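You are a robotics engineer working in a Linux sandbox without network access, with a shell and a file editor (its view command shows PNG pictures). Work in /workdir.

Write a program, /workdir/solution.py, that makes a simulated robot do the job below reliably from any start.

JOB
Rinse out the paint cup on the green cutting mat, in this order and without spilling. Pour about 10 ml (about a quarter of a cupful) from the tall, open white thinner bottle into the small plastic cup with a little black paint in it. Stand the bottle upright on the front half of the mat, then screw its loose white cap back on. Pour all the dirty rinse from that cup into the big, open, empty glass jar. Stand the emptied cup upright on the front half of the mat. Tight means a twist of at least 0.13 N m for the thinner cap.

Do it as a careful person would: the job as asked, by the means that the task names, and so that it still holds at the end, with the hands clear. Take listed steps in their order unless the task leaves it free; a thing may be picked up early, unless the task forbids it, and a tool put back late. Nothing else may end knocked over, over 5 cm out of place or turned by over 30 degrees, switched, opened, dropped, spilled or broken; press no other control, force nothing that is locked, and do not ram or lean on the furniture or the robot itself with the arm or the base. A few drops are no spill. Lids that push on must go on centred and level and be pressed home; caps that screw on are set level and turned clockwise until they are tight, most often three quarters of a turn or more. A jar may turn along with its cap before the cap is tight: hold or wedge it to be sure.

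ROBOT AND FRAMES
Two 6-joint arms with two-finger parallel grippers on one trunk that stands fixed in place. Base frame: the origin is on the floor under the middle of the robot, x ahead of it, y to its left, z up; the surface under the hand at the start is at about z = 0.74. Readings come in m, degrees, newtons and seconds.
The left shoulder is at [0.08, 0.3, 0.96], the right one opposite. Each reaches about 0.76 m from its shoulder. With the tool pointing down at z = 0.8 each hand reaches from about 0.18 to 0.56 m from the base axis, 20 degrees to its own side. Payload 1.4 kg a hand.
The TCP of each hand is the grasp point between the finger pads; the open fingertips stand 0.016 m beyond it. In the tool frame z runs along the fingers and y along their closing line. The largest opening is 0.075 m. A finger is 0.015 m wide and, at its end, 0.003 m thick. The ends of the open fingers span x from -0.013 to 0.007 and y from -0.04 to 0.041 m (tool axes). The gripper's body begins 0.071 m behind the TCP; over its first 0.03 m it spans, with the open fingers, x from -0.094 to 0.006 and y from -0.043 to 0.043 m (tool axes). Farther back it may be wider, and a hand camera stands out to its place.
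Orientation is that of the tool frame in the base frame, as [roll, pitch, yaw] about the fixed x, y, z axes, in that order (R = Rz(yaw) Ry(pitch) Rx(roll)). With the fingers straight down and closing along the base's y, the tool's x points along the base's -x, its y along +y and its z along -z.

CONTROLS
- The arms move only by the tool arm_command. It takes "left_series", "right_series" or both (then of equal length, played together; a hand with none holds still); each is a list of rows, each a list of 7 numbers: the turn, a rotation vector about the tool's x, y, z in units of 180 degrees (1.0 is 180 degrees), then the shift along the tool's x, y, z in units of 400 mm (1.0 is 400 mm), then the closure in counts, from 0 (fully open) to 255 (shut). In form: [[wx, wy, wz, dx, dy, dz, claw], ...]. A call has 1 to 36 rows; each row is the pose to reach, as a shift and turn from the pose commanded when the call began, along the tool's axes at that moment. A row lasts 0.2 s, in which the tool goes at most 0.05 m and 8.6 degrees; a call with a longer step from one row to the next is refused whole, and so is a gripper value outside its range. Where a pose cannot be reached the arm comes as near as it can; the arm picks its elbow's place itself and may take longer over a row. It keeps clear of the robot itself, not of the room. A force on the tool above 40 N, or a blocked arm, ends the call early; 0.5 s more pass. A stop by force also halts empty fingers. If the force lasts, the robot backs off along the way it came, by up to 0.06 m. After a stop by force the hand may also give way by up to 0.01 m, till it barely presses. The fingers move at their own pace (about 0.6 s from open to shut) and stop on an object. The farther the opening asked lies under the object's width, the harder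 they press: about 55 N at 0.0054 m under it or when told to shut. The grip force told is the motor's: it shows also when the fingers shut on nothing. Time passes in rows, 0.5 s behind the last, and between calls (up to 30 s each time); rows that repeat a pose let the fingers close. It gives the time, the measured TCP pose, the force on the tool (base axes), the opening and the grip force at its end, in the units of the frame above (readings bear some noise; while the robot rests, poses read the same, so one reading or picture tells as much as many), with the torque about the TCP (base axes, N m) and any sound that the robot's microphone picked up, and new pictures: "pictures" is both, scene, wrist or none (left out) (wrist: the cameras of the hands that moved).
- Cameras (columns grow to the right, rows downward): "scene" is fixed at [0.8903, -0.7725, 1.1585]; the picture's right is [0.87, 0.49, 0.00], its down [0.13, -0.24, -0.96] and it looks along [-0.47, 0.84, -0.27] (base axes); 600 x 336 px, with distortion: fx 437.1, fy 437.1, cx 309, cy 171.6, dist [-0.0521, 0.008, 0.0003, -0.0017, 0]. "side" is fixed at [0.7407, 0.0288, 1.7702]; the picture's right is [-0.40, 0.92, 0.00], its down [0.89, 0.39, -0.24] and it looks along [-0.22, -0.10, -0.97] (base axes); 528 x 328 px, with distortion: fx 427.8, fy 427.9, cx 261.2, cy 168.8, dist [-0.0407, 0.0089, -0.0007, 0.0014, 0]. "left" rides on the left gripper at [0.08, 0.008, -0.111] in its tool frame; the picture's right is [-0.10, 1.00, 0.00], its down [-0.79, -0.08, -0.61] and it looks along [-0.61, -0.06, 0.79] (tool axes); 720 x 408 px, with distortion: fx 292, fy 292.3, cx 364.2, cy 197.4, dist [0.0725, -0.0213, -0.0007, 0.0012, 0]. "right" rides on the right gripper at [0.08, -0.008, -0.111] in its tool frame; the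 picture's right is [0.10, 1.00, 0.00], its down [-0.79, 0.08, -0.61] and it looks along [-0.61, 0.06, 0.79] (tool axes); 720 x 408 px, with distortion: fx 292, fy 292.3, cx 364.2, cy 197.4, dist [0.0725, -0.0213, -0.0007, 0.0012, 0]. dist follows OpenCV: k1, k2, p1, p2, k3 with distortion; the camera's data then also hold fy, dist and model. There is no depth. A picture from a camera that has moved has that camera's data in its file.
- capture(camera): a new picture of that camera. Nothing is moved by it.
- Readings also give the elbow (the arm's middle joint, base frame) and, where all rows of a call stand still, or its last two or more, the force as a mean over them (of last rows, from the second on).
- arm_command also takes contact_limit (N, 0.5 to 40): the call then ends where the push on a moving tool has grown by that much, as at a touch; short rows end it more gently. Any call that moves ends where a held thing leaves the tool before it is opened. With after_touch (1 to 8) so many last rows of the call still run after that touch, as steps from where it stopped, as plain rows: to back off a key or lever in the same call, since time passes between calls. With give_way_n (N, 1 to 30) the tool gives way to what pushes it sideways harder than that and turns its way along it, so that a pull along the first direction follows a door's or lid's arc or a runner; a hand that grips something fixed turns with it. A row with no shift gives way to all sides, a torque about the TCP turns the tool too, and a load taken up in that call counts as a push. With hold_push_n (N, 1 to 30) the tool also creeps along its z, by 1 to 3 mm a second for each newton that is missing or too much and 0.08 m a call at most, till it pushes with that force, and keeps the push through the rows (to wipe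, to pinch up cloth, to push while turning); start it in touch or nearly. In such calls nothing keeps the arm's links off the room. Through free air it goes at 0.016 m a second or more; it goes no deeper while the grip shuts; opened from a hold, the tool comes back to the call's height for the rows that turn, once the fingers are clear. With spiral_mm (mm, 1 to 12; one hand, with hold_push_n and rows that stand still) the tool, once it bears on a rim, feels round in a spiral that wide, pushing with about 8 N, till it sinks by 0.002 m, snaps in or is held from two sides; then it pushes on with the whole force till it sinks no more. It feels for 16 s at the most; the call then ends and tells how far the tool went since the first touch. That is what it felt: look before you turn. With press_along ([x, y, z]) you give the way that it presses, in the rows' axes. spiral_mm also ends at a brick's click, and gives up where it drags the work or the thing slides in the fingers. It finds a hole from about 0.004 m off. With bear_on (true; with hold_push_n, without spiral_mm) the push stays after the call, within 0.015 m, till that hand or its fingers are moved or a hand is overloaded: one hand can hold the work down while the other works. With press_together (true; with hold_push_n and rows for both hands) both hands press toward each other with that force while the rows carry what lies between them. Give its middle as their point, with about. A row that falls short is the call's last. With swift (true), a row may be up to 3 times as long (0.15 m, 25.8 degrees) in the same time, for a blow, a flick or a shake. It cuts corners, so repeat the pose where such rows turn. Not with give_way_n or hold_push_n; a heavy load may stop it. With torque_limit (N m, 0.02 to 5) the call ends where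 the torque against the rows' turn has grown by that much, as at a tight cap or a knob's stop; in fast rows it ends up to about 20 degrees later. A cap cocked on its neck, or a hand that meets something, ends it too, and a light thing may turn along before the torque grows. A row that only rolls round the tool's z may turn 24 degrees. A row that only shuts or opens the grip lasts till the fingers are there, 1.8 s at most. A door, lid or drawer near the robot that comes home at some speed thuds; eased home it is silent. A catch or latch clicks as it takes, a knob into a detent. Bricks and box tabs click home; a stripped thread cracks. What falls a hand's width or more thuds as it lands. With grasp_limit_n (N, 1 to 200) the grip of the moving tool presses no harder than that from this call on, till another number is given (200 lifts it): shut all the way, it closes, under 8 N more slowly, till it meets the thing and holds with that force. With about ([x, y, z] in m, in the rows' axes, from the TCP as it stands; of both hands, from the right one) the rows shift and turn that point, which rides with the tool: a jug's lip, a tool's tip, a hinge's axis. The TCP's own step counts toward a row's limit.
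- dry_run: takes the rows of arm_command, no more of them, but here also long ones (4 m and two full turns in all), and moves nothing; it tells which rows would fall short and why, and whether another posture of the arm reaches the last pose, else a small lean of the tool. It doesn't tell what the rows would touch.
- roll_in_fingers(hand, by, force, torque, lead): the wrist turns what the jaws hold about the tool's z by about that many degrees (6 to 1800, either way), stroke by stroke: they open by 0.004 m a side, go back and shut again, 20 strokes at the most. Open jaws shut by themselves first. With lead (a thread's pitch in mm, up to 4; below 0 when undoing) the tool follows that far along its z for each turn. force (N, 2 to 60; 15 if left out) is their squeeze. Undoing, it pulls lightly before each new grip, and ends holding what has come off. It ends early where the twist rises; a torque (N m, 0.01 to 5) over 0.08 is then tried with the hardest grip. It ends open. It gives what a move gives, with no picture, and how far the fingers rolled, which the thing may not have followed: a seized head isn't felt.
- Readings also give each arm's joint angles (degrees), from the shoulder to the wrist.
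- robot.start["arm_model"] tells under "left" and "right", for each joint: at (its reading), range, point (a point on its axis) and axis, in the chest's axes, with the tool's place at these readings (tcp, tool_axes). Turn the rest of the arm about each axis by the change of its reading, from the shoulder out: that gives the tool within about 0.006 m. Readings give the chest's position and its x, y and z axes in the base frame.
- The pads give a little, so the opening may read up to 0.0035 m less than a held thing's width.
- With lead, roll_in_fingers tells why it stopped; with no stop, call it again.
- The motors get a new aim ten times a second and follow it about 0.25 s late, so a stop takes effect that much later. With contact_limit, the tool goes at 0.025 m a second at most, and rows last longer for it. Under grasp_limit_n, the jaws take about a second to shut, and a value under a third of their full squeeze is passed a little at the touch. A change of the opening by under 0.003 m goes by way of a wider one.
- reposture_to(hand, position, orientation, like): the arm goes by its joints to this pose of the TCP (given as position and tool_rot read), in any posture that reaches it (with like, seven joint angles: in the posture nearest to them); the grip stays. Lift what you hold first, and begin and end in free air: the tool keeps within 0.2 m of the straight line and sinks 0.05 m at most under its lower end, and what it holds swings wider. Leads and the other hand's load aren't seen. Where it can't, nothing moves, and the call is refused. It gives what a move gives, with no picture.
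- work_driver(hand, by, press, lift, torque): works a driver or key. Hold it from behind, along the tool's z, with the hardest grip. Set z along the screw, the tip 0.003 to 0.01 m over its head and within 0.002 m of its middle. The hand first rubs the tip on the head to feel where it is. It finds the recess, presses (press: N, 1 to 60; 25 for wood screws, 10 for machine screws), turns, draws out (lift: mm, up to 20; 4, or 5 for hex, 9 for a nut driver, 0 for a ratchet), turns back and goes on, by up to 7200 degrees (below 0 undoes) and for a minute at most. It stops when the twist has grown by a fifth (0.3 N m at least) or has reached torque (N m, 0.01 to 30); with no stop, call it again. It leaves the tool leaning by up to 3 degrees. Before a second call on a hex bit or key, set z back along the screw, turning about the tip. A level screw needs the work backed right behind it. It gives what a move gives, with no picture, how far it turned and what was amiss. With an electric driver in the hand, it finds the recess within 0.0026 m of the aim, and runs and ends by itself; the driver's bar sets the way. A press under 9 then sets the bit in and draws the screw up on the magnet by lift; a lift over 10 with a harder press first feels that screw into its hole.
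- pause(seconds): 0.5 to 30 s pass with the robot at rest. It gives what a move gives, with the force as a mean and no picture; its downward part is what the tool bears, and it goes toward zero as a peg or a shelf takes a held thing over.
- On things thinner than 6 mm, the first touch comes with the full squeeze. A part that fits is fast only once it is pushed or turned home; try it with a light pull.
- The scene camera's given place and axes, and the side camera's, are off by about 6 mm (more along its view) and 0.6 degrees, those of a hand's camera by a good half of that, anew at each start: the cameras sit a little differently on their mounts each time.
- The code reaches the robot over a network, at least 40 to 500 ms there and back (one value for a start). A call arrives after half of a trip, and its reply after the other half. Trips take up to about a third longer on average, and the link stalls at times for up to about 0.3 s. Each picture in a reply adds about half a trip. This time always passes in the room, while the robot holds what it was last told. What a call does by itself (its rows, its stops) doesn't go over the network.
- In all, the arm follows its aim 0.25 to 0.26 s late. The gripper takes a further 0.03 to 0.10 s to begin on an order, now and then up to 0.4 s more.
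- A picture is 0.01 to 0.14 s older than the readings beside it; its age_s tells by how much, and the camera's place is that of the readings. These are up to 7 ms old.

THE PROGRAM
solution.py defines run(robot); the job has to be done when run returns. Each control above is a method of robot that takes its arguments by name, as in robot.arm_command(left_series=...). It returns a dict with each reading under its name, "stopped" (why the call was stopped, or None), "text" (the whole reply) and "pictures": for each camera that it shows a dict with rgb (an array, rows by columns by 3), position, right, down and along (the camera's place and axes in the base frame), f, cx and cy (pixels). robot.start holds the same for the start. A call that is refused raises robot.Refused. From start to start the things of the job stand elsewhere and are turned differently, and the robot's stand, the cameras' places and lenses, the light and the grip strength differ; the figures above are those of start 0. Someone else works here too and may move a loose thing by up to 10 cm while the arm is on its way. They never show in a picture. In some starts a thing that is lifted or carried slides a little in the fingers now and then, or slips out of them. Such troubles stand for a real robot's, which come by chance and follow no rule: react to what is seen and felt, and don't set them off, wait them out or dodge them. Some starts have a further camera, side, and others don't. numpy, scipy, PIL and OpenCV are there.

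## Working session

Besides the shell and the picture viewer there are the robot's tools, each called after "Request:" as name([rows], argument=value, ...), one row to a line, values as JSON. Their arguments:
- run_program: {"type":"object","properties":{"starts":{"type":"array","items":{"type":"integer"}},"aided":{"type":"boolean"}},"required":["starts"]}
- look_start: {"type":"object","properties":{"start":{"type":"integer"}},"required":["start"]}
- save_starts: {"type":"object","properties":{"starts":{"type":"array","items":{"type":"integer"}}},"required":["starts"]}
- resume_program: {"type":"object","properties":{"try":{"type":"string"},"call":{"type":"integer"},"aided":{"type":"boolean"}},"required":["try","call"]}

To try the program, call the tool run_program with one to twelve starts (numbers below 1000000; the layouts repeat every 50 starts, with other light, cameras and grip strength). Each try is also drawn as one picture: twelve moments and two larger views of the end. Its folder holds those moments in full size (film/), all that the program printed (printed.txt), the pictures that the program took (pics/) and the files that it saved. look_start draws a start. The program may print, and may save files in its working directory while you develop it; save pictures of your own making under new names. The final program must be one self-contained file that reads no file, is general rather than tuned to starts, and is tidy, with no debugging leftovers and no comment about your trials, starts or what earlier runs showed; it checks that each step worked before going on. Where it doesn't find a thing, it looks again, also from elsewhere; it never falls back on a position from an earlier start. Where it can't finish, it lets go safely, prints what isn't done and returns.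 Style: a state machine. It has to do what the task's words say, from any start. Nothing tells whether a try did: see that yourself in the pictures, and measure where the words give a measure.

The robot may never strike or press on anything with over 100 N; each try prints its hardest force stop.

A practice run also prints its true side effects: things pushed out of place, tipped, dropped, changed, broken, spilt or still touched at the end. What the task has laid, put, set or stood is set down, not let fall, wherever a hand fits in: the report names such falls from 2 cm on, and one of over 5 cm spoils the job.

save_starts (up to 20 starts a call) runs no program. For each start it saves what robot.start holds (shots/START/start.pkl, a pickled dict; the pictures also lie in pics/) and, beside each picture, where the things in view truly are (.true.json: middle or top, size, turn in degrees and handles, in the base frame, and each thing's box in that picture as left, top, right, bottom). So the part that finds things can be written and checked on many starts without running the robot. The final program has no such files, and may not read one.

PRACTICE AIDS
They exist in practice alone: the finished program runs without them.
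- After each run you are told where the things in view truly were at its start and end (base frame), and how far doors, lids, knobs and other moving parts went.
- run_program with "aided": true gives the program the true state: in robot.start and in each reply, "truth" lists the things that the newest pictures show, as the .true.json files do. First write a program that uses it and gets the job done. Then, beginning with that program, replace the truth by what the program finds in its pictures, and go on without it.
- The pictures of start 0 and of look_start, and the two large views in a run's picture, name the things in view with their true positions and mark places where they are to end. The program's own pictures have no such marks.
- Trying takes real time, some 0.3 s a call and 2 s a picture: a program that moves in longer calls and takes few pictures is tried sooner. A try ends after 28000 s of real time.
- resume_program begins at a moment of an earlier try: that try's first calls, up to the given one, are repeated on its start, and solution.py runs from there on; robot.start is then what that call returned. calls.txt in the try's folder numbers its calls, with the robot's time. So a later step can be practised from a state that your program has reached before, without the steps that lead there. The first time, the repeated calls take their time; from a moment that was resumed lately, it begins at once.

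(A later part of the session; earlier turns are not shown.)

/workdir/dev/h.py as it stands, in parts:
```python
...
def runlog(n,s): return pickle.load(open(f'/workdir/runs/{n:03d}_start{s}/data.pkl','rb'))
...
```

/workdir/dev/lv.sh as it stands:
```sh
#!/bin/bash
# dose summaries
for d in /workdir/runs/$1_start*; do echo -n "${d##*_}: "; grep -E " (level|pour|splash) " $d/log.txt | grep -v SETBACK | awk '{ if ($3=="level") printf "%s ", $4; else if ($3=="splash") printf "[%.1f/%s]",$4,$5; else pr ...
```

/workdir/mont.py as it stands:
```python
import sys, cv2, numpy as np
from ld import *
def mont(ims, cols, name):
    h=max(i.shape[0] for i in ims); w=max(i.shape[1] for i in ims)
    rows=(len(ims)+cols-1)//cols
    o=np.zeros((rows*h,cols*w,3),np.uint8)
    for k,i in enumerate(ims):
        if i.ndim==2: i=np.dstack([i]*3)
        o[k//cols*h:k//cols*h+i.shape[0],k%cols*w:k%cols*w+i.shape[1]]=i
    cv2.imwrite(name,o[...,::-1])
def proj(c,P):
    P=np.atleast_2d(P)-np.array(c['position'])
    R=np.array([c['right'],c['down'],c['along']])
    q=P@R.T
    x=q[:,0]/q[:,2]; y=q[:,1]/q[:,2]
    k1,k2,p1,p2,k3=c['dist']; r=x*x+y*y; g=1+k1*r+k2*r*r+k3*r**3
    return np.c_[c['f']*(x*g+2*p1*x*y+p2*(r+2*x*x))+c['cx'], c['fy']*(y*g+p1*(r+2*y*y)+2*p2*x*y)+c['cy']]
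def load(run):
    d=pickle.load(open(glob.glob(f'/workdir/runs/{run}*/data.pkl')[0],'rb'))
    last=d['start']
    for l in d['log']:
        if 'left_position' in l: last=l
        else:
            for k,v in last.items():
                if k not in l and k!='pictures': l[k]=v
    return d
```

Request:
run_program(starts=[110,138,120,127,136,116,105,144])

```text
start 110: the program ran to its end; ended at 429 s after 199 calls; force stops 0; side effects: none; picture: runs/018_start110/film.png
truly, at the start (base frame, m): thinner bottle middle [0.596, 0.003, 0.831], turned 63.0 degrees; paint cup middle [0.471, 0.072, 0.761], turned -110.0 degrees; green cutting mat top [0.49, -0.1, 0.742], turned -90.0 degrees; waste jar middle [0.414, -0.207, 0.788], turned -156.0 degrees; spare airbrush middle [0.498, -0.418, 0.82], turned 162.0 degrees; spare airbrush middle [0.466, 0.452, 0.829], turned -68.0 degrees; spare airbrush middle [0.545, -0.418, 0.82], turned 162.0 degrees; spare airbrush holder middle [0.467, 0.438, 0.793], turned -90.0 degrees; pipette middle [0.485, -0.143, 0.746], turned 88.0 degrees; bottle cap middle [0.572, 0.414, 0.868], turned -90.0 degrees; cotton wad middle [0.575, -0.256, 0.75]; water bottle middle [0.572, 0.414, 0.807], turned -90.0 degrees; spare airbrush middle [0.596, -0.418, 0.82], turned 162.0 degrees; airbrush cup lid middle [0.414, 0.098, 0.745], turned -90.0 degrees; paint cap middle [0.627, -0.361, 0.788], turned -142.0 degrees; primer jar middle [0.627, -0.361, 0.768], turned -142.0 degrees
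truly, at the end (base frame, m): thinner bottle middle [0.421, -0.041, 0.831], turned 79.0 degrees; paint cup middle [0.554, -0.159, 0.761], turned -48.0 degrees; green cutting mat top [0.49, -0.1, 0.742], turned -90.0 degrees; waste jar middle [0.414, -0.207, 0.788], turned -156.0 degrees; thinner cap middle [0.421, -0.041, 0.915], turned -41.0 degrees; spare airbrush middle [0.498, -0.418, 0.82], turned 162.0 degrees; spare airbrush middle [0.466, 0.452, 0.829], turned -68.0 degrees; spare airbrush middle [0.545, -0.418, 0.82], turned 162.0 degrees; bottle cap middle [0.572, 0.414, 0.868], turned -90.0 degrees; spare airbrush holder middle [0.467, 0.438, 0.793], turned -90.0 degrees; pipette middle [0.485, -0.143, 0.746], turned 88.0 degrees; airbrush cup lid middle [0.414, 0.098, 0.745], turned -90.0 degrees; airbrush trigger middle [0.449, -0.607, 0.846], slid to -0.0 (shut 0.0, open 0.004); bottle cap middle [0.6, 0.465, 0.908], turned -82.0 degrees; spare airbrush middle [0.596, -0.418, 0.82], turned 162.0 degrees; airbrush middle [0.445, -0.608, 0.827], turned -76.0 degrees
truly, parts that move: pipette bulb slides from 0 (shut) to 5 (open) mm: -0 at the start, -0 to -0 on the way, -0 at the end; beige stick's clip lever turns from 0 (shut) to 20 (open) degrees: -0 at the start, -0 to -0 on the way, -0 at the end; airbrush trigger slides from 0 (shut) to 4 (open) mm: -0 at the start, -0 to -0 on the way, -0 at the end; red clamp lever turns from 0 (shut) to 40 (open) degrees: -0 at the start, -0 to -0 on the way, -0 at the end; grey clamp lever turns from 0 (shut) to 40 (open) degrees: -0 at the start, -0 to -0 on the way, -0 at the end; grey clamp lever turns from 0 (shut) to 40 (open) degrees: -0 at the start, -0 to -0 on the way, -0 at the end; grey clamp lever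 turns from 0 (shut) to 40 (open) degrees: -0 at the start, -0 to -0 on the way, -0 at the end; silver stick's clip lever turns from 0 (shut) to 20 (open) degrees: -0 at the start, -0 to -0 on the way, -0 at the end
All steps are done.

start 138: the program ran to its end; ended at 315 s after 128 calls; force stops 0; side effects: thinner/cap is still touched; picture: runs/018_start138/film.png
truly, at the start (base frame, m): thinner bottle middle [0.643, 0.033, 0.831], turned -134.0 degrees; paint cup middle [0.515, 0.137, 0.761], turned 81.0 degrees; green cutting mat top [0.54, -0.05, 0.742], turned -90.0 degrees; waste jar middle [0.454, -0.196, 0.788], turned -146.0 degrees; spare airbrush middle [0.548, -0.368, 0.82], turned 162.0 degrees; airbrush cup lid middle [0.464, 0.148, 0.745], turned -90.0 degrees; spare airbrush middle [0.595, -0.368, 0.82], turned 162.0 degrees; pipette bulb middle [0.533, -0.152, 0.754], slid to -0.0 (shut 0.0, open 0.005); spare airbrush middle [0.516, 0.502, 0.829], turned -68.0 degrees; spare airbrush holder middle [0.517, 0.488, 0.793], turned -90.0 degrees; pipette middle [0.535, -0.093, 0.746], turned 88.0 degrees; spare airbrush middle [0.646, -0.368, 0.82], turned 162.0 degrees; bottle cap middle [0.622, 0.464, 0.868], turned -90.0 degrees; airbrush trigger middle [0.499, -0.557, 0.846], slid to -0.0 (shut 0.0, open 0.004); cotton wad middle [0.625, -0.206, 0.75]; airbrush middle [0.495, -0.558, 0.827], turned -76.0 degrees
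truly, at the end (base frame, m): thinner bottle middle [0.518, -0.194, 0.831], turned -87.0 degrees; paint cup middle [0.515, 0.137, 0.761], turned 81.0 degrees; green cutting mat top [0.54, -0.05, 0.742], turned -90.0 degrees; waste jar middle [0.479, -0.099, 0.788], turned -149.0 degrees; thinner cap middle [0.296, -0.297, 1.03], turned -33.0 degrees; pipette middle [0.536, -0.09, 0.746], turned 88.0 degrees; spare airbrush middle [0.548, -0.368, 0.82], turned 162.0 degrees; spare airbrush middle [0.595, -0.368, 0.82], turned 162.0 degrees; cotton wad middle [0.625, -0.206, 0.75]; spare airbrush middle [0.646, -0.368, 0.82], turned 162.0 degrees; paint cap middle [0.677, -0.311, 0.788], turned -142.0 degrees; thinner cup middle [0.526, 0.045, 0.761], turned -130.0 degrees; primer jar middle [0.677, -0.311, 0.768], turned -142.0 degrees; paint cap middle [0.72, -0.18, 0.783], turned -90.0 degrees; cutting mat middle [0.637, -0.037, 0.741], turned -90.0 degrees; spare airbrush middle [0.692, -0.368, 0.82], turned 162.0 degrees
truly, parts that move: pipette bulb slides from 0 (shut) to 5 (open) mm: -0 at the start, -0 to -0 on the way, -0 at the end; airbrush trigger slides from 0 (shut) to 4 (open) mm: -0 at the start, -0 to -0 on the way, -0 at the end; beige stick's clip lever turns from 0 (shut) to 20 (open) degrees: -0 at the start, -0 to -0 on the way, -0 at the end; red clamp lever turns from 0 (shut) to 40 (open) degrees: -0 at the start, -0 to -0 on the way, -0 at the end; grey clamp lever turns from 0 (shut) to 40 (open) degrees: -0 at the start, -0 to -0 on the way, -0 at the end; grey clamp lever turns from 0 (shut) to 40 (open) degrees: -0 at the start, -0 to -0 on the way, -0 at the end; silver stick's clip lever turns from 0 (shut) to 20 (open) degrees: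 -0 at the start, -0 to -0 on the way, -0 at the end; grey clamp lever turns from 0 (shut) to 40 (open) degrees: -0 at the start, -0 to -0 on the way, -0 at the end
set_cap_on: the right arm fell short
recover: the left arm fell short
recover: the left arm fell short
recover: the left arm fell short
recover: the left arm fell short
recover: the left arm fell short
recover: the left arm fell short
recover: the left arm fell short
recover: the left arm fell short
recover: the left arm fell short
recover: the left arm fell short
recover: the left arm fell short
The left hand stays where it is: the left arm fell short
The right hand stays where it is: there is no room to stand the cap
Not done: screwing the cap on, emptying the cup, standing the cup

start 120: the program ran to its end; ended at 17 s after 3 calls; force stops 0; side effects: none; picture: runs/018_start120/film.png
truly, at the start (base frame, m): thinner bottle middle [0.578, -0.064, 0.831], turned -110.0 degrees; paint cup middle [0.454, 0.1, 0.761], turned 80.0 degrees; green cutting mat top [0.49, -0.15, 0.742], turned -90.0 degrees; waste jar middle [0.398, -0.294, 0.788], turned 131.0 degrees; spare airbrush middle [0.466, 0.402, 0.829], turned -68.0 degrees; spare airbrush holder middle [0.467, 0.388, 0.793], turned -90.0 degrees; pipette bulb middle [0.483, -0.252, 0.754], slid to -0.0 (shut 0.0, open 0.005); pipette middle [0.485, -0.193, 0.746], turned 88.0 degrees; water bottle middle [0.572, 0.364, 0.807], turned -90.0 degrees; spare airbrush middle [0.498, -0.468, 0.82], turned 162.0 degrees; cotton wad middle [0.575, -0.306, 0.75]; bottle cap middle [0.6, 0.415, 0.908], turned -82.0 degrees; spare airbrush middle [0.545, -0.468, 0.82], turned 162.0 degrees; acrylic thinner bottle middle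 [0.6, 0.415, 0.827], turned -82.0 degrees; thinner cap middle [0.54, -0.14, 0.75], turned -90.0 degrees; spare airbrush middle [0.596, -0.468, 0.82], turned 162.0 degrees
truly, at the end (base frame, m): thinner bottle middle [0.578, -0.064, 0.831], turned -110.0 degrees; paint cup middle [0.454, 0.1, 0.761], turned 80.0 degrees; green cutting mat top [0.49, -0.15, 0.742], turned -90.0 degrees; waste jar middle [0.398, -0.294, 0.788], turned 131.0 degrees; airbrush cup lid middle [0.414, 0.048, 0.745], turned -90.0 degrees; thinner cup middle [0.476, -0.055, 0.761], turned -130.0 degrees; thinner cap middle [0.54, -0.14, 0.75], turned -90.0 degrees; beige stick's clip lever middle [0.704, 0.002, 0.936], turned to -0.0 degrees (shut 0.0, open 20.0); spare airbrush middle [0.498, -0.468, 0.82], turned 162.0 degrees; clip stick middle [0.704, 0.009, 0.852], turned -90.0 degrees; pipette middle [0.485, -0.193, 0.746], turned 88.0 degrees; cutting mat middle [0.587, -0.136, 0.741], turned -90.0 degrees; spare airbrush middle [0.545, -0.468, 0.82], turned 162.0 degrees; silver stick's clip lever middle [0.711, -0.113, 0.944], turned to -0.0 degrees (shut 0.0, open 20.0); clip stick middle [0.711, -0.085, 0.855], turned -90.0 degrees; red clamp lever middle [0.69, 0.08, 0.783], turned to -0.0 degrees (shut 0.0, open 40.0)
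truly, parts that move: pipette bulb slides from 0 (shut) to 5 (open) mm: -0 at the start, -0 to -0 on the way, -0 at the end; beige stick's clip lever turns from 0 (shut) to 20 (open) degrees: -0 at the start, -0 to -0 on the way, -0 at the end; silver stick's clip lever turns from 0 (shut) to 20 (open) degrees: -0 at the start, -0 to -0 on the way, -0 at the end; red clamp lever turns from 0 (shut) to 40 (open) degrees: -0 at the start, -0 to -0 on the way, -0 at the end
first_survey: the left arm cannot reach so far
recover: the left arm cannot reach so far
recover: the left arm cannot reach so far
recover: the left arm cannot reach so far
recover: the left arm cannot reach so far
recover: the left arm cannot reach so far
recover: the left arm cannot reach so far
recover: the left arm cannot reach so far
recover: the left arm cannot reach so far
recover: the left arm cannot reach so far
recover: the left arm cannot reach so far
recover: the left arm cannot reach so far
The left hand stays where it is: the left arm cannot reach so far
Not done: pouring the thinner, standing the bottle, screwing the cap on, emptying the cup, standing the cup

start 127: the program ran to its end; ended at 482 s after 193 calls; force stops 0; side effects: none; picture: runs/018_start127/film.png
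truly, at the start (base frame, m): thinner bottle middle [0.677, 0.038, 0.831], turned -24.0 degrees; paint cup middle [0.58, 0.154, 0.761], turned 174.0 degrees; green cutting mat top [0.59, -0.05, 0.742], turned -90.0 degrees; waste jar middle [0.508, -0.118, 0.788], turned 119.0 degrees; spare airbrush middle [0.598, -0.368, 0.82], turned 162.0 degrees; airbrush cup lid middle [0.514, 0.148, 0.745], turned -90.0 degrees; spare airbrush middle [0.645, -0.368, 0.82], turned 162.0 degrees; pipette bulb middle [0.583, -0.152, 0.754], slid to -0.0 (shut 0.0, open 0.005); spare airbrush middle [0.566, 0.502, 0.829], turned -68.0 degrees; spare airbrush holder middle [0.567, 0.488, 0.793], turned -90.0 degrees; pipette middle [0.585, -0.093, 0.746], turned 88.0 degrees; airbrush trigger middle [0.549, -0.557, 0.846], slid to -0.0 (shut 0.0, open 0.004); airbrush holder middle [0.523, -0.546, 0.791], turned -90.0 degrees; airbrush middle [0.545, -0.558, 0.827], turned -76.0 degrees; spare airbrush middle [0.696, -0.368, 0.82], turned 162.0 degrees; bottle cap middle [0.672, 0.464, 0.868], turned -90.0 degrees
truly, at the end (base frame, m): thinner bottle middle [0.536, -0.25, 0.831], turned -38.0 degrees; paint cup middle [0.518, -0.035, 0.761], turned 129.0 degrees; green cutting mat top [0.59, -0.05, 0.742], turned -90.0 degrees; waste jar middle [0.508, -0.118, 0.788], turned 119.0 degrees; thinner cap middle [0.536, -0.25, 0.915], turned -9.0 degrees; spare airbrush middle [0.598, -0.368, 0.82], turned 162.0 degrees; spare airbrush middle [0.566, 0.502, 0.829], turned -68.0 degrees; airbrush cup lid middle [0.514, 0.148, 0.745], turned -90.0 degrees; airbrush middle [0.545, -0.558, 0.827], turned -76.0 degrees; spare airbrush middle [0.645, -0.368, 0.82], turned 162.0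 degrees; spare airbrush holder middle [0.567, 0.488, 0.793], turned -90.0 degrees; airbrush holder middle [0.523, -0.546, 0.791], turned -90.0 degrees; bottle cap middle [0.672, 0.464, 0.868], turned -90.0 degrees
truly, parts that move: pipette bulb slides from 0 (shut) to 5 (open) mm: -0 at the start, -0 to -0 on the way, -0 at the end; airbrush trigger slides from 0 (shut) to 4 (open) mm: -0 at the start, -0 to -0 on the way, -0 at the end; beige stick's clip lever turns from 0 (shut) to 20 (open) degrees: -0 at the start, -0 to -0 on the way, -0 at the end; red clamp lever turns from 0 (shut) to 40 (open) degrees: -0 at the start, -0 to -0 on the way, -0 at the end; grey clamp lever turns from 0 (shut) to 40 (open) degrees: -0 at the start, -0 to -0 on the way, -0 at the end; silver stick's clip lever turns from 0 (shut) to 20 (open) degrees: -0 at the start, -0 to -0 on the way, -0 at the end; grey clamp lever turns from 0 (shut) to 40 (open) degrees: -0 at the start, -0 to -0 on the way, -0 at the end; grey clamp lever turns from 0 (shut) to 40 (open) degrees: -0 at the start, -0 to -0 on the way, -0 at the end
All steps are done.

start 136: the program ran to its end; ended at 446 s after 191 calls; force stops 0; side effects: none; picture: runs/018_start136/film.png
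truly, at the start (base frame, m): thinner bottle middle [0.697, -0.057, 0.831], turned 79.0 degrees; paint cup middle [0.57, 0.084, 0.761], turned 161.0 degrees; green cutting mat top [0.59, -0.15, 0.742], turned -90.0 degrees; waste jar middle [0.503, -0.226, 0.788], turned 5.0 degrees; spare airbrush middle [0.566, 0.402, 0.829], turned -68.0 degrees; spare airbrush holder middle [0.567, 0.388, 0.793], turned -90.0 degrees; pipette bulb middle [0.583, -0.252, 0.754], slid to -0.0 (shut 0.0, open 0.005); pipette middle [0.585, -0.193, 0.746], turned 88.0 degrees; spare airbrush middle [0.598, -0.468, 0.82], turned 162.0 degrees; bottle cap middle [0.672, 0.364, 0.868], turned -90.0 degrees; water bottle middle [0.672, 0.364, 0.807], turned -90.0 degrees; airbrush cup lid middle [0.514, 0.048, 0.745], turned -90.0 degrees; spare airbrush middle [0.645, -0.468, 0.82], turned 162.0 degrees; cotton wad middle [0.675, -0.306, 0.75]; thinner cap middle [0.64, -0.14, 0.75], turned -90.0 degrees; bottle cap middle [0.7, 0.415, 0.908], turned -82.0 degrees
truly, at the end (base frame, m): thinner bottle middle [0.507, -0.046, 0.831], turned 71.0 degrees; paint cup middle [0.5, -0.328, 0.761], turned 165.0 degrees; green cutting mat top [0.59, -0.15, 0.742], turned -90.0 degrees; waste jar middle [0.503, -0.226, 0.788], turned 5.0 degrees; thinner cap middle [0.507, -0.046, 0.915], turned -23.0 degrees; spare airbrush middle [0.566, 0.402, 0.829], turned -68.0 degrees; spare airbrush middle [0.598, -0.468, 0.82], turned 162.0 degrees; spare airbrush holder middle [0.567, 0.388, 0.793], turned -90.0 degrees; pipette middle [0.585, -0.193, 0.746], turned 88.0 degrees; bottle cap middle [0.672, 0.364, 0.868], turned -90.0 degrees; spare airbrush middle [0.645, -0.468, 0.82], turned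 162.0 degrees
truly, parts that move: pipette bulb slides from 0 (shut) to 5 (open) mm: -0 at the start, -0 to -0 on the way, -0 at the end; beige stick's clip lever turns from 0 (shut) to 20 (open) degrees: -0 at the start, -0 to -0 on the way, -0 at the end; red clamp lever turns from 0 (shut) to 40 (open) degrees: -0 at the start, -0 to -0 on the way, -0 at the end; grey clamp lever turns from 0 (shut) to 40 (open) degrees: -0 at the start, -0 to -0 on the way, -0 at the end; grey clamp lever turns from 0 (shut) to 40 (open) degrees: -0 at the start, -0 to -0 on the way, -0 at the end; silver stick's clip lever turns from 0 (shut) to 20 (open) degrees: -0 at the start, -0 to -0 on the way, -0 at the end; grey clamp lever turns from 0 (shut) to 40 (open) degrees: -0 at the start, -0 to -0 on the way, -0 at the end; grey clamp lever turns from 0 (shut) to 40 (open) degrees: -0 at the start, -0 to -0 on the way, -0 at the end
All steps are done.

start 116: the program ran to its end; ended at 820 s after 325 calls; force stops 0; side effects: none; picture: runs/018_start116/film.png
truly, at the start (base frame, m): thinner bottle middle [0.633, -0.008, 0.831], turned 171.0 degrees; paint cup middle [0.521, 0.072, 0.761], turned -110.0 degrees; green cutting mat top [0.54, -0.1, 0.742], turned -90.0 degrees; waste jar middle [0.473, -0.22, 0.788], turned -9.0 degrees; spare airbrush middle [0.548, -0.418, 0.82], turned 162.0 degrees; spare airbrush middle [0.516, 0.452, 0.829], turned -68.0 degrees; spare airbrush holder middle [0.517, 0.438, 0.793], turned -90.0 degrees; pipette middle [0.535, -0.143, 0.746], turned 88.0 degrees; spare airbrush middle [0.595, -0.418, 0.82], turned 162.0 degrees; bottle cap middle [0.622, 0.414, 0.868], turned -90.0 degrees; airbrush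 cup lid middle [0.464, 0.098, 0.745], turned -90.0 degrees; water bottle middle [0.622, 0.414, 0.807], turned -90.0 degrees; cotton wad middle [0.625, -0.256, 0.75]; spare airbrush middle [0.646, -0.418, 0.82], turned 162.0 degrees; paint cap middle [0.677, -0.361, 0.788], turned -142.0 degrees; bottle cap middle [0.65, 0.465, 0.908], turned -82.0 degrees
truly, at the end (base frame, m): thinner bottle middle [0.456, 0.034, 0.831], turned -157.0 degrees; paint cup middle [0.522, 0.072, 0.761], turned -110.0 degrees; green cutting mat top [0.54, -0.1, 0.742], turned -90.0 degrees; waste jar middle [0.473, -0.22, 0.788], turned -9.0 degrees; thinner cap middle [0.456, 0.034, 0.915], turned -26.0 degrees; spare airbrush middle [0.548, -0.418, 0.82], turned 162.0 degrees; spare airbrush middle [0.516, 0.452, 0.829], turned -68.0 degrees; spare airbrush middle [0.595, -0.418, 0.82], turned 162.0 degrees; spare airbrush holder middle [0.517, 0.438, 0.793], turned -90.0 degrees; bottle cap middle [0.622, 0.414, 0.868], turned -90.0 degrees; airbrush cup lid middle [0.464, 0.098, 0.745], turned -90.0 degrees; airbrush trigger middle [0.499, -0.607, 0.846], slid to -0.0 (shut 0.0, open 0.004); airbrush middle [0.495, -0.608, 0.827], turned -76.0 degrees; pipette middle [0.535, -0.143, 0.746], turned 88.0 degrees; bottle cap middle [0.65, 0.465, 0.908], turned -82.0 degrees; spare airbrush middle [0.646, -0.418, 0.82], turned 162.0 degrees
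truly, parts that move: beige stick's clip lever turns from 0 (shut) to 20 (open) degrees: -0 at the start, -0 to -0 on the way, -0 at the end; pipette bulb slides from 0 (shut) to 5 (open) mm: -0 at the start, -0 to -0 on the way, -0 at the end; red clamp lever turns from 0 (shut) to 40 (open) degrees: -0 at the start, -0 to -0 on the way, -0 at the end; grey clamp lever turns from 0 (shut) to 40 (open) degrees: -0 at the start, -0 to -0 on the way, -0 at the end; grey clamp lever turns from 0 (shut) to 40 (open) degrees: -0 at the start, -0 to -0 on the way, -0 at the end; grey clamp lever turns from 0 (shut) to 40 (open) degrees: -0 at the start, -0 to -0 on the way, -0 at the end; silver stick's clip lever turns from 0 (shut) to 20 (open) degrees: -0 at the start, -0 to -0 on the way, -0 at the end; grey clamp lever turns from 0 (shut) to 40 (open) degrees: -0 at the start, -0 to -0 on the way, -0 at the end
take_cup: there is no room to take the cup
take_cup: there is no room to take the cup
take_cup: there is no room to take the cup
take_cup: there is no room to take the cup
take_cup: there is no room to take the cup
take_cup: there is no room to take the cup
take_cup: there is no room to take the cup
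take_cup: there is no room to take the cup
take_cup: there is no room to take the cup
take_cup: there is no room to take the cup
take_cup: there is no room to take the cup
take_cup: there is no room to take the cup
Not done: emptying the cup, standing the cup

start 105: the program ran to its end; ended at 185 s after 91 calls; force stops 0; side effects: none; picture: runs/018_start105/film.png
truly, at the start (base frame, m): thinner bottle middle [0.65, -0.066, 0.831], turned -114.0 degrees; paint cup middle [0.523, 0.063, 0.761], turned 178.0 degrees; green cutting mat top [0.54, -0.15, 0.742], turned -90.0 degrees; waste jar middle [0.462, -0.211, 0.788], turned 91.0 degrees; spare airbrush middle [0.516, 0.402, 0.829], turned -68.0 degrees; spare airbrush holder middle [0.517, 0.388, 0.793], turned -90.0 degrees; pipette bulb middle [0.533, -0.252, 0.754], slid to -0.0 (shut 0.0, open 0.005); pipette middle [0.535, -0.193, 0.746], turned 88.0 degrees; bottle cap middle [0.622, 0.364, 0.868], turned -90.0 degrees; spare airbrush middle [0.548, -0.468, 0.82], turned 162.0 degrees; water bottle middle [0.622, 0.364, 0.807], turned -90.0 degrees; cotton wad middle [0.625, -0.306, 0.75]; spare airbrush middle [0.595, -0.468, 0.82], turned 162.0 degrees; bottle cap middle [0.65, 0.415, 0.908], turned -82.0 degrees; thinner cap middle [0.59, -0.14, 0.75], turned -90.0 degrees; acrylic thinner bottle middle [0.65, 0.415, 0.827], turned -82.0 degrees
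truly, at the end (base frame, m): thinner bottle middle [0.61, 0.073, 0.831], turned -102.0 degrees; paint cup middle [0.523, 0.063, 0.761], turned 178.0 degrees; green cutting mat top [0.54, -0.15, 0.742], turned -90.0 degrees; waste jar middle [0.462, -0.211, 0.788], turned 91.0 degrees; spare airbrush middle [0.516, 0.402, 0.829], turned -68.0 degrees; spare airbrush middle [0.548, -0.468, 0.82], turned 162.0 degrees; spare airbrush holder middle [0.517, 0.388, 0.793], turned -90.0 degrees; pipette bulb middle [0.533, -0.252, 0.754], slid to -0.0 (shut 0.0, open 0.005); pipette middle [0.535, -0.193, 0.746], turned 88.0 degrees; bottle cap middle [0.622, 0.364, 0.868], turned -90.0 degrees; spare airbrush middle [0.595, -0.468, 0.82], turned 162.0 degrees; bottle cap middle [0.65, 0.415, 0.908], turned -82.0 degrees; airbrush cup lid middle [0.464, 0.048, 0.745], turned -90.0 degrees; cotton wad middle [0.625, -0.306, 0.75]; water bottle middle [0.622, 0.364, 0.807], turned -90.0 degrees; spare airbrush middle [0.646, -0.468, 0.82], turned 162.0 degrees
truly, parts that move: pipette bulb slides from 0 (shut) to 5 (open) mm: -0 at the start, -0 to -0 on the way, -0 at the end; beige stick's clip lever turns from 0 (shut) to 20 (open) degrees: -0 at the start, -0 to -0 on the way, -0 at the end; red clamp lever turns from 0 (shut) to 40 (open) degrees: -0 at the start, -0 to -0 on the way, -0 at the end; grey clamp lever turns from 0 (shut) to 40 (open) degrees: -0 at the start, -0 to -0 on the way, -0 at the end; grey clamp lever turns from 0 (shut) to 40 (open) degrees: -0 at the start, -0 to -0 on the way, -0 at the end; silver stick's clip lever turns from 0 (shut) to 20 (open) degrees: -0 at the start, -0 to -0 on the way, -0 at the end; grey clamp lever turns from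 0 (shut) to 40 (open) degrees: -0 at the start, -0 to -0 on the way, -0 at the end; grey clamp lever turns from 0 (shut) to 40 (open) degrees: -0 at the start, -0 to -0 on the way, -0 at the end
pour_thinner: the level in the cup is not seen
pour_thinner: the left arm fell short
recover: the left arm fell short
recover: the left arm fell short
recover: the left arm fell short
recover: the left arm fell short
recover: the left arm fell short
recover: the left arm fell short
recover: the left arm fell short
recover: the left arm fell short
recover: the left arm fell short
recover: the left arm fell short
Not done: pouring the thinner, standing the bottle, screwing the cap on, emptying the cup, standing the cup

start 144: the program ran to its end; ended at 536 s after 249 calls; force stops 0; side effects: none; picture: runs/018_start144/film.png
truly, at the start (base frame, m): thinner bottle middle [0.606, 0.001, 0.831], turned -98.0 degrees; paint cup middle [0.477, 0.148, 0.761], turned 7.0 degrees; green cutting mat top [0.49, -0.1, 0.742], turned -90.0 degrees; waste jar middle [0.395, -0.107, 0.788], turned 92.0 degrees; spare airbrush middle [0.498, -0.418, 0.82], turned 162.0 degrees; spare airbrush middle [0.466, 0.452, 0.829], turned -68.0 degrees; spare airbrush holder middle [0.467, 0.438, 0.793], turned -90.0 degrees; spare airbrush middle [0.545, -0.418, 0.82], turned 162.0 degrees; bottle cap middle [0.572, 0.414, 0.868], turned -90.0 degrees; pipette middle [0.485, -0.143, 0.746], turned 88.0 degrees; water bottle middle [0.572, 0.414, 0.807], turned -90.0 degrees; cotton wad middle [0.575, -0.256, 0.75]; spare airbrush middle [0.596, -0.418, 0.82], turned 162.0 degrees; airbrush cup lid middle [0.414, 0.098, 0.745], turned -90.0 degrees; paint cap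 middle [0.627, -0.361, 0.788], turned -142.0 degrees; bottle cap middle [0.6, 0.465, 0.908], turned -82.0 degrees
truly, at the end (base frame, m): thinner bottle middle [0.407, 0.03, 0.831], turned -125.0 degrees; paint cup middle [0.401, -0.207, 0.761], turned 44.0 degrees; green cutting mat top [0.49, -0.1, 0.742], turned -90.0 degrees; waste jar middle [0.395, -0.107, 0.788], turned 92.0 degrees; thinner cap middle [0.407, 0.03, 0.915], turned -55.0 degrees; spare airbrush middle [0.498, -0.418, 0.82], turned 162.0 degrees; spare airbrush middle [0.466, 0.452, 0.829], turned -68.0 degrees; spare airbrush middle [0.545, -0.418, 0.82], turned 162.0 degrees; pipette bulb middle [0.483, -0.202, 0.754], slid to -0.0 (shut 0.0, open 0.005); bottle cap middle [0.572, 0.414, 0.868], turned -90.0 degrees; spare airbrush holder middle [0.467, 0.438, 0.793], turned -90.0 degrees; pipette middle [0.485, -0.143, 0.746], turned 88.0 degrees; airbrush cup lid middle [0.414, 0.098, 0.745], turned -90.0 degrees; bottle cap middle [0.6, 0.465, 0.908], turned -82.0 degrees; spare airbrush middle [0.596, -0.418, 0.82], turned 162.0 degrees; airbrush middle [0.445, -0.608, 0.827], turned -76.0 degrees
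truly, parts that move: pipette bulb slides from 0 (shut) to 5 (open) mm: -0 at the start, -0 to -0 on the way, -0 at the end; beige stick's clip lever turns from 0 (shut) to 20 (open) degrees: -0 at the start, -0 to -0 on the way, -0 at the end; red clamp lever turns from 0 (shut) to 40 (open) degrees: -0 at the start, -0 to -0 on the way, -0 at the end; grey clamp lever turns from 0 (shut) to 40 (open) degrees: -0 at the start, -0 to -0 on the way, -0 at the end; grey clamp lever turns from 0 (shut) to 40 (open) degrees: -0 at the start, -0 to -0 on the way, -0 at the end; silver stick's clip lever turns from 0 (shut) to 20 (open) degrees: -0 at the start, -0 to -0 on the way, -0 at the end; grey clamp lever turns from 0 (shut) to 40 (open) degrees: -0 at the start, -0 to -0 on the way, -0 at the end; grey clamp lever turns from 0 (shut) to 40 (open) degrees: -0 at the start, -0 to -0 on the way, -0 at the end
pour_thinner: the left arm fell short
pour_thinner: the right arm fell short
pour_thinner: the left arm fell short
All steps are done.
```

```bash
cd /workdir; dev/lv.sh 018; grep -h " left " runs/018*/log.txt | grep -v SETBACK | awk '{printf "%s ",$4}'; echo; cat /tmp/p2.txt | cut -c1-130
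```

```text
start105: | (240,76) 3.33 [83.5/0]3.65 [84.1/0]None | (240,77) 3.57 [83.5/0]3.97 [83.9/0]3.81 [84.5/0]3.17 [85.0/0]4.13 [85.4/0]4.79 [85.7/0]4.79 [86.3/0]
start110: | (240,106) 3.33 [83.5/0]3.09 [84.1/0]2.94 [84.6/0]2.86 [85.2/0]3.17 [85.8/0]5.20 [86.0/0]7.16 [86.2/0]8.75 [86.4/0]11.73 [86.5/0]16.13 
start116: | (240,113) 3.41 [83.5/0]3.41 [84.1/0]3.17 [84.6/0]3.17 [85.2/0]2.86 [85.8/0]4.13 [86.2/0]5.62 [86.4/0]7.42 [86.6/0]7.95 [87.0/0]11.64 [87.0/0]14.09 
start120: 
start127: | (250,68) 4.05 [83.5/0]4.29 [83.9/0]4.46 [84.3/0]4.13 [84.9/0]3.57 [85.5/0]4.38 [85.8/0]7.59 [86.0/0]9.66 [86.2/0]10.97 [86.4/0]13.39 
start136: | (250,74) 4.29 [83.5/0]4.38 [84.0/0]4.21 [84.5/0]4.13 [85.1/0]3.73 [85.7/0]4.87 [85.9/0]6.47 [86.2/0]7.95 [86.4/0]9.76 [86.6/0]14.29 
start138: | (250,118) 4.38 [83.5/0]4.38 [84.1/0]4.13 [84.6/0]4.46 [85.0/0]4.62 [85.5/0]4.05 [86.0/0]6.21 [86.2/0]8.21 [86.4/0]12.31 [86.3/0]15.00 
start144: | (260,89) 4.05 [83.5/0]| (250,89) 3.73 [83.5/0]| (240,74) 3.97 [83.5/0]3.49 [84.1/0]3.41 [84.6/0]3.89 [85.1/0]4.95 [85.3/0]6.64 [85.6/0]7.86 [85.8/0]9.85 [86.0/0]13.49 
3.65 3.65 16.45 16.45 0.00 3.89 13.59 13.89 13.79 13.89 13.99 13.79 13.69 13.99 13.89 13.89 13.89 13.89 13.79 3.81 13.59 13.69 0.00 3.89 13.79 13.79 0.00 3.49 14.79 3.73 13.49 13.59 0.00 
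0 ok   fill r  18 | site   14 | close r  14 | empty r  14 | site   18 25
1 ok   fill l  18 | site    8 | close r  18 | empty r   0 | site   18 25
2 ok   fill l  18 | site   18 | close r  19 | empty l  18 | site   18 14
3 ok   fill l  18 | site   18 | close r  19 | empty l  22 | site   18 8
4 ok   fill l  19 | site   10 | close r  10 | empty r   3 | site   18 17
5 ok   fill l  19 | site   10 | close r  10 | empty r  13 | site   18 11
6 ok   fill l  18 | site   18 | close r  18 | empty l  18 | site   18 33
7 ok   fill l  17 | site   15 | close r  15 | empty r  20 | site   18 12
8 ok   fill l  19 | site   18 | close r  18 | empty r  18 | site   18 6
9 ok   fill l  19 | site   18 | close r  19 | empty l  18 | site   18 21
10 ok   fill l  19 | site   13 | close r  18 | empty r   2 | site   18 30
11 ok   fill l  18 | site   13 | close r  13 | empty l  18 | site   18 27
12 ok   fill l  18 | site   12 | close r  12 | empty r  17 | site   18 11
13 ok   fill l  19 | site   13 | close r  13 | empty r   5 | site   18 17
14 ok   fill l  18 | site   18 | close r  19 | empty r  22 | site   18 8
15 ok   fill l  17 | site   17 | close r  17 | empty r  18 | site   18 21
16 FAIL fill l  18 | site    0 | close r   4 | empty   -  | shiftcup l  23 | site!   18 | empty   -  63
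17 ok   fill l  19 | site   18 | close r  19 | empty l  22 | site   18 8
18 ok   fill l  17 | site   18 | close r  19 | empty l  18 | site   18 16
19 ok   fill l  19 | site   17 | close r  18 | empty r   7 | site   18 18
20 ok   fill l  21 | site   16 | close r  20 | empty r  13 | site   18 18
21 ok   fill l  21 | site   18 | close r  19 | empty l  22 | site   18 10
22 ok   fill l  20 | site   14 | close r  15 | empty r  10 | site   18 15
23 ok   fill l  18 | site   13 | close r  13 | empty l  18 | site   18 21
24 ok   fill l  20 | site   18 | close r  19 | empty l  22 | site   18 12
25 ok   fill l  19 | site   10 | close l  10 | empty r  14 | site   18 22
26 ok   fill l  17 | site   18 | close r  18 | empty r  22 | site   18 22
27 ok   fill l  13 | site    5 | close r   5 | empty l  15 | site   18 34
28 ok   fill l  18 | site   12 | close r  13 | empty r   4 | site   18 17
29 ok   fill l  12 | site    6 | close r   6 | empty r   3 | site   18 34
30 ok   fill l  18 | site   18 | close r  19 | empty l  18 | site   18 17
31 ok   fill l  19 | site   18 | close r  18 | empty l  22 | site   18 8
32 ok   fill l  18 | site   18 | close r  19 | empty l  18 | site   18 19
33 ok   fill l  21 | site   18 | close r  20 | empty l  18 | site   18 13
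34 ok   fill l  21 | site   18 | close r  19 | empty l  18 | site   18 11
35 ok   fill l  18 | site   15 | close r  15 | empty l  18 | site   18 19
36 ok   fill l  19 | site   18 | close r  19 | empty r  18 | site   18 8
37 ok   fill r  16 | site   10 | close r  10 | empty r  11 | site   18 34
38 ok   fill l  17 | site   10 | close l  10 | empty r   4 | site   18 36
39 ok   fill l  19 | site   17 | close r  17 | empty l  18 | site   18 15
40 ok   fill l  19 | site   17 | close r  17 | empty l  20 | site   18 20
41 ok   fill l  18 | site   14 | close r  14 | empty r  22 | site   18 17
42 ok   fill l  18 | site   18 | close r  19 | empty l  18 | site   18 18
43 ok   fill l  19 | site   18 | close r  18 | empty l  22 | site   18 11
44 ok   fill l  21 | site   17 | close r  17 | empty r  21 | site   18 19
45 ok   fill l  17 | site   12 | close r  13 | empty r   1 | site   18 32
46 ok   fill l  21 | site   17 | close r  17 | empty l  18 | site   18 13
47 ok   fill l  18 | site   14 | close r  19 | empty r   2 | site   18 24
48 ok   fill l  19 | site   15 | close r  15 | empty r  12 | site   18 12
49 ok   fill l  18 | site   18 | close r  20 | empty r  21 | site   18 11
0 ok   bottle [-40.  60.] | fill l  18 | site   14 | close r  14 | empty r  14 | site   18 14
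3 ok   bottle [-32.  75.] | fill l  18 | site   18 | close r  19 | empty l  22 | site   18 17
6 ok   bottle [ 52. -60.] | fill r   4 | site   18 | close r  18 | empty l  18 | site   18 16
9 ok   bottle [ 28. -63.] | fill l  19 | site   18 | close r  19 | empty l  18 | site   18 8
12 ok   bottle [-62.  35.] | fill l  19 | site   16 | close r  16 | empty r  17 | site   18 19
15 ok   bottle [24. 43.] | fill l  18 | site   17 | close r  17 | empty r  18 | site   18 21
18 ok   bottle [ 63. -57.] | fill l  15 | site   18 | close r  19 | empty l  18 | site   18 18
21 ok   bottle [ 29. -37.] | fill l  19 | site   18 | close r  19 | empty l  22 | site   18 12
24 ok   bottle [ 47. -83.] | fill l  20 | site   18 | close r  19 | empty l  22 | site   18 12
27 ok   bottle [36. 21.] | fill l  14 | site    5 | close r   5 | empty l  15 | site   18 35
30 ok   bottle [34. 25.] | fill l  14 | site   18 | close r  19 | empty l  18 | site   18 19
33 ok   bottle [ 13. -51.] | fill l  21 | site   18 | close r  20 | empty l  18 | site   18 14
36 ok   bottle [36. 53.] | fill l  14 | site   18 | close r  19 | empty r  18 | site   18 12
39 ok   bottle [ 26. -34.] | fill l  19 | site   13 | close r  13 | empty l  18 | site   18 17
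42 ok   bottle [-1. 63.] | fill l  19 | site   18 | close r  19 | empty l  18 | site   18 17
45 ok   bottle [ 59. -43.] | fill l  16 | site   12 | close r  13 | empty r   1 | site   18 27
48 ok   bottle [36. 32.] | fill l  16 | site   15 | close r  15 | empty r  12 | site   18 20
0 ok   cup [ 4. 45.] | fill r  19 | site   14 | close r  14 | empty l  18 | site   18 29
3 ok   cup [79. 48.] | fill l  10 | site   18 | close r  19 | empty l  22 | site   18 21
6 ok   cup [-73. -49.] | fill l  18 | site   18 | close r  18 | empty l  18 | site   18 14
9 ok   cup [ 40. -56.] | fill l  13 | site   18 | close r  19 | empty l  18 | site   18 14
12 ok   cup [25. 61.] | fill l  20 | site   12 | close r  12 | empty r  17 | site   18 11
15 ok   cup [-62. -67.] | fill l  18 | site   17 | close r  17 | empty l  18 | site   18 37
18 ok   cup [ 6. 63.] | fill l  19 | site   18 | close r  19 | empty l  18 | site   18 9
21 ok   cup [ 37. -17.] | fill l  21 | site   18 | close r  19 | empty l  22 | site   18 9
24 ok   cup [  3. -46.] | fill l  19 | site   18 | close r  19 | empty l  22 | site   18 10
27 ok   cup [34. 23.] | fill r  12 | site    5 | close r   5 | empty l  15 | site   18 36
30 ok   cup [78. 47.] | fill r  18 | site   18 | close r  19 | empty l  18 | site   18 22
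33 ok   cup [-84.  27.] | fill r  18 | site   18 | close r  20 | empty l  18 | site   18 30
36 ok   cup [ 45. -17.] | fill l  18 | site   15 | close r  19 | empty r  12 | site   18 10
39 ok   cup [83. 33.] | fill r  17 | site   17 | close r  17 | empty l  18 | site   18 31
42 ok   cup [48.  9.] | fill l  18 | site   18 | close r  19 | empty l  18 | site   18 8
45 ok   cup [77. 59.] | fill l  20 | site   13 | close r  19 | empty r   2 | site   18 18
48 ok   cup [ 47. -33.] | fill l  19 | site   15 | close r  15 | empty r  12 | site   18 9
0 ok   jar [ 4. 45.] | fill l  18 | site   12 | close r  12 | empty l  18 | site   18 23
3 ok   jar [11. 50.] | fill l  17 | site   18 | close r  18 | empty l  22 | site   18 16
6 ok   jar [ 13. -69.] | fill l  18 | site   14 | close r  14 | empty r   6 | site   18 21
9 ok   jar [-1. 49.] | fill l  19 | site   18 | close r  20 | empty r  21 | site   18 10
12 ok   jar [ 0. 73.] | fill l  18 | site   18 | close r  20 | empty l  18 | site   18 10
15 ok   jar [10. 60.] | fill l  17 | site   13 | close r  13 | empty l  22 | site   18 25
18 ok   jar [ 6. 63.] | fill l  17 | site   11 | close r  11 | empty l  22 | site   18 27
21 ok   jar [ 37. -17.] | fill l  21 | site   18 | close r  18 | empty r  21 | site   18 8
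24 ok   jar [ 15. -52.] | fill l  20 | site   18 | close r  19 | empty l  12 | site   18 8
27 ok   jar [-9. 47.] | fill l  13 | site   14 | close r  14 | empty l  18 | site   18 26
30 ok   jar [ 4. 64.] | fill l  18 | site   18 | close r  19 | empty l  22 | site   18 19
33 ok   jar [  4. -70.] | fill l  21 | site   17 | close r  19 | empty r  10 | site   18 14
36 ok   jar [12. 83.] | fill l  19 | site   11 | close r  11 | empty r  18 | site   18 15
39 ok   jar [ -3. -64.] | fill l  19 | site   11 | close r  11 | empty r  17 | site   18 16
42 ok   jar [-7. 44.] | fill l  18 | site   17 | close r  17 | empty l  18 | site   18 23
45 FAIL jar [  8. -97.] | fill l  17 | site   18 | close r  19 | empty   -  | shiftcup l   9 | site!   18 | empty   -  96
48 ok   jar [ 1. 64.] | fill l  19 | site   15 | close r  15 | empty r  19 | site   18 12
0 FAIL cap [ 81. -23.] | fill r  18 | site!   18 | close   -  25
3 ok   cap [ 36. -76.] | fill l  18 | site   18 | close r  18 | empty r  18 | site   18 12
6 ok   cap [ 32. -79.] | fill l  18 | site   18 | close r  18 | empty l  18 | site   18 18
9 ok   cap [ 40. -56.] | fill l  19 | site   18 | close r  19 | empty r  22 | site   18 4
12 ok   cap [ 16. -73.] | fill l  18 | site   12 | close r  12 | empty r  17 | site   18 16
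15 ok   cap [48. 25.] | fill l  17 | site    9 | close r   9 | empty r  20 | site   18 27
18 ok   cap [ 73. -59.] | fill l  17 | site   18 | close r  18 | empty l  18 | site   18 20
21 ok   cap [ 37. -17.] | fill l  21 | site   18 | close r  20 | empty r  19 | site   18 6
24 ok   cap [  3. -46.] | fill l  20 | site   18 | close l  18 | empty l  22 | site   18 14
27 FAIL cap [46. -5.] | fill l  13 | site!   18 | close   -  30
30 ok   cap [ 33. -55.] | fill l  18 | site   18 | close r  19 | empty r  17 | site   18 12
33 ok   cap [-84.  27.] | fill l  21 | site    3 | close r   3 | empty r   7 | site   18 20
36 ok   cap [-88.  12.] | fill l  19 | site    7 | close r   7 | empty r   6 | site   18 13
39 ok   cap [83. 33.] | fill l  19 | site   16 | close r  16 | empty r  21 | site   18 12
42 ok   cap [-7. 44.] | fill l  18 | site   16 | close r  16 | empty l  18 | site   18 22
45 ok   cap [  8. -97.] | fill l  17 | site   11 | close r  11 | empty r   6 | site   18 27
48 ok   cap [ 47. -33.] | fill l  19 | site   15 | close r  20 | empty r  12 | site   18 13
```

```bash
cd /workdir/dev && cat > n6.py <<'E'
from h import *
import sys,re
n=int(sys.argv[1])
for s in sys.argv[2:]:
    d=runlog(n,int(s)); k=0
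    for i,(m,kk,r) in enumerate(d['calls']):
        for line in r.get('text','').split('\n'):
            if 'out of reach' in line and k<4:
                k+=1; print(s,i+1,{a:len(b) for a,b in kk.items() if 'series' in a},line[:10],line.split('can: ')[-1][:200],np.round(r['left_joint angles']),np.round(r['right_joint angles']))
E
python3 n6.py 18 138 105 144 110 127 136 116
```

```text
138 112 {'right_series': 17} right hand row 6 (row 6: the arm would meet the other arm; short by 0.001 m and 6.0 degrees) [ 60.  75.   0.  48.  -7. 148.  24.] [ 10.  19.   0.  96.  33.  78. -16.]
138 116 {'left_series': 25} left hand  row 5 (row 5: the arm would meet the other arm; short by 0.009 m and 0.0 degrees) [ 65.  54.   0.  57.  10. 151.  28.] [-17. -19.   0. 108.  74.  54. -61.]
138 117 {'left_series': 22} left hand  row 1 (row 1: the arm would meet the other arm; short by 0.017 m and 1.0 degrees) [ 65.  54.   0.  56.  10. 151.  28.] [-17. -19.   0. 108.  74.  54. -61.]
138 118 {'left_series': 22} left hand  row 1 (row 1: the arm would meet the other arm; short by 0.017 m and 1.0 degrees) [ 65.  54.   0.  56.  10. 151.  28.] [-17. -19.   0. 108.  74.  54. -61.]
105 69 {'left_series': 25} left hand  row 14 (row 14: the arm would meet the other arm; short by 0.011 m and 1.0 degrees) [ 29.  47.   0. 102. -10. 107. -86.] [ 30.  45.   0.  60.  50.  67. -40.]
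105 70 {'left_series': 8} left hand  row 1 (row 1: the arm would meet the other arm; short by 0.018 m and 2.0 degrees) [ 29.  47.   0. 102. -10. 107. -86.] [ 30.  45.   0.  60.  50.  67. -40.]
105 71 {'left_series': 8} left hand  row 1 (row 1: the arm would meet the other arm; short by 0.018 m and 2.0 degrees) [ 29.  47.   0. 102. -10. 107. -86.] [ 30.  45.   0.  60.  50.  67. -40.]
105 72 {'left_series': 8} left hand  row 1 (row 1: the arm would meet the other arm; short by 0.017 m and 2.0 degrees) [ 29.  47.   0. 102. -10. 107. -86.] [ 30.  45.   0.  60.  50.  67. -40.]
144 29 {'left_series': 25} left hand  row 5 (row 5: the arm would meet the other arm; short by 0.005 m and 3.0 degrees) [ 22.  32.   0. 134. -38. 110. -67.] [ 38.  57.   0.  42.  65.  71. -37.]
144 45 {'right_series': 16} right hand row 15 (row 15: the arm would meet the other arm; short by 0.007 m and 0.0 degrees) [ 22.  29.   0. 132. -31. 110. -62.] [ 37.  52.   0.  46.  61.  68. -36.]
144 64 {'left_series': 25} left hand  row 5 (row 5: the arm would meet the other arm; short by 0.003 m and 2.0 degrees) [ 22.  34.   0. 131. -37. 109. -74.] [ 37.  52.   0.  59.  44.  60. -39.]
```

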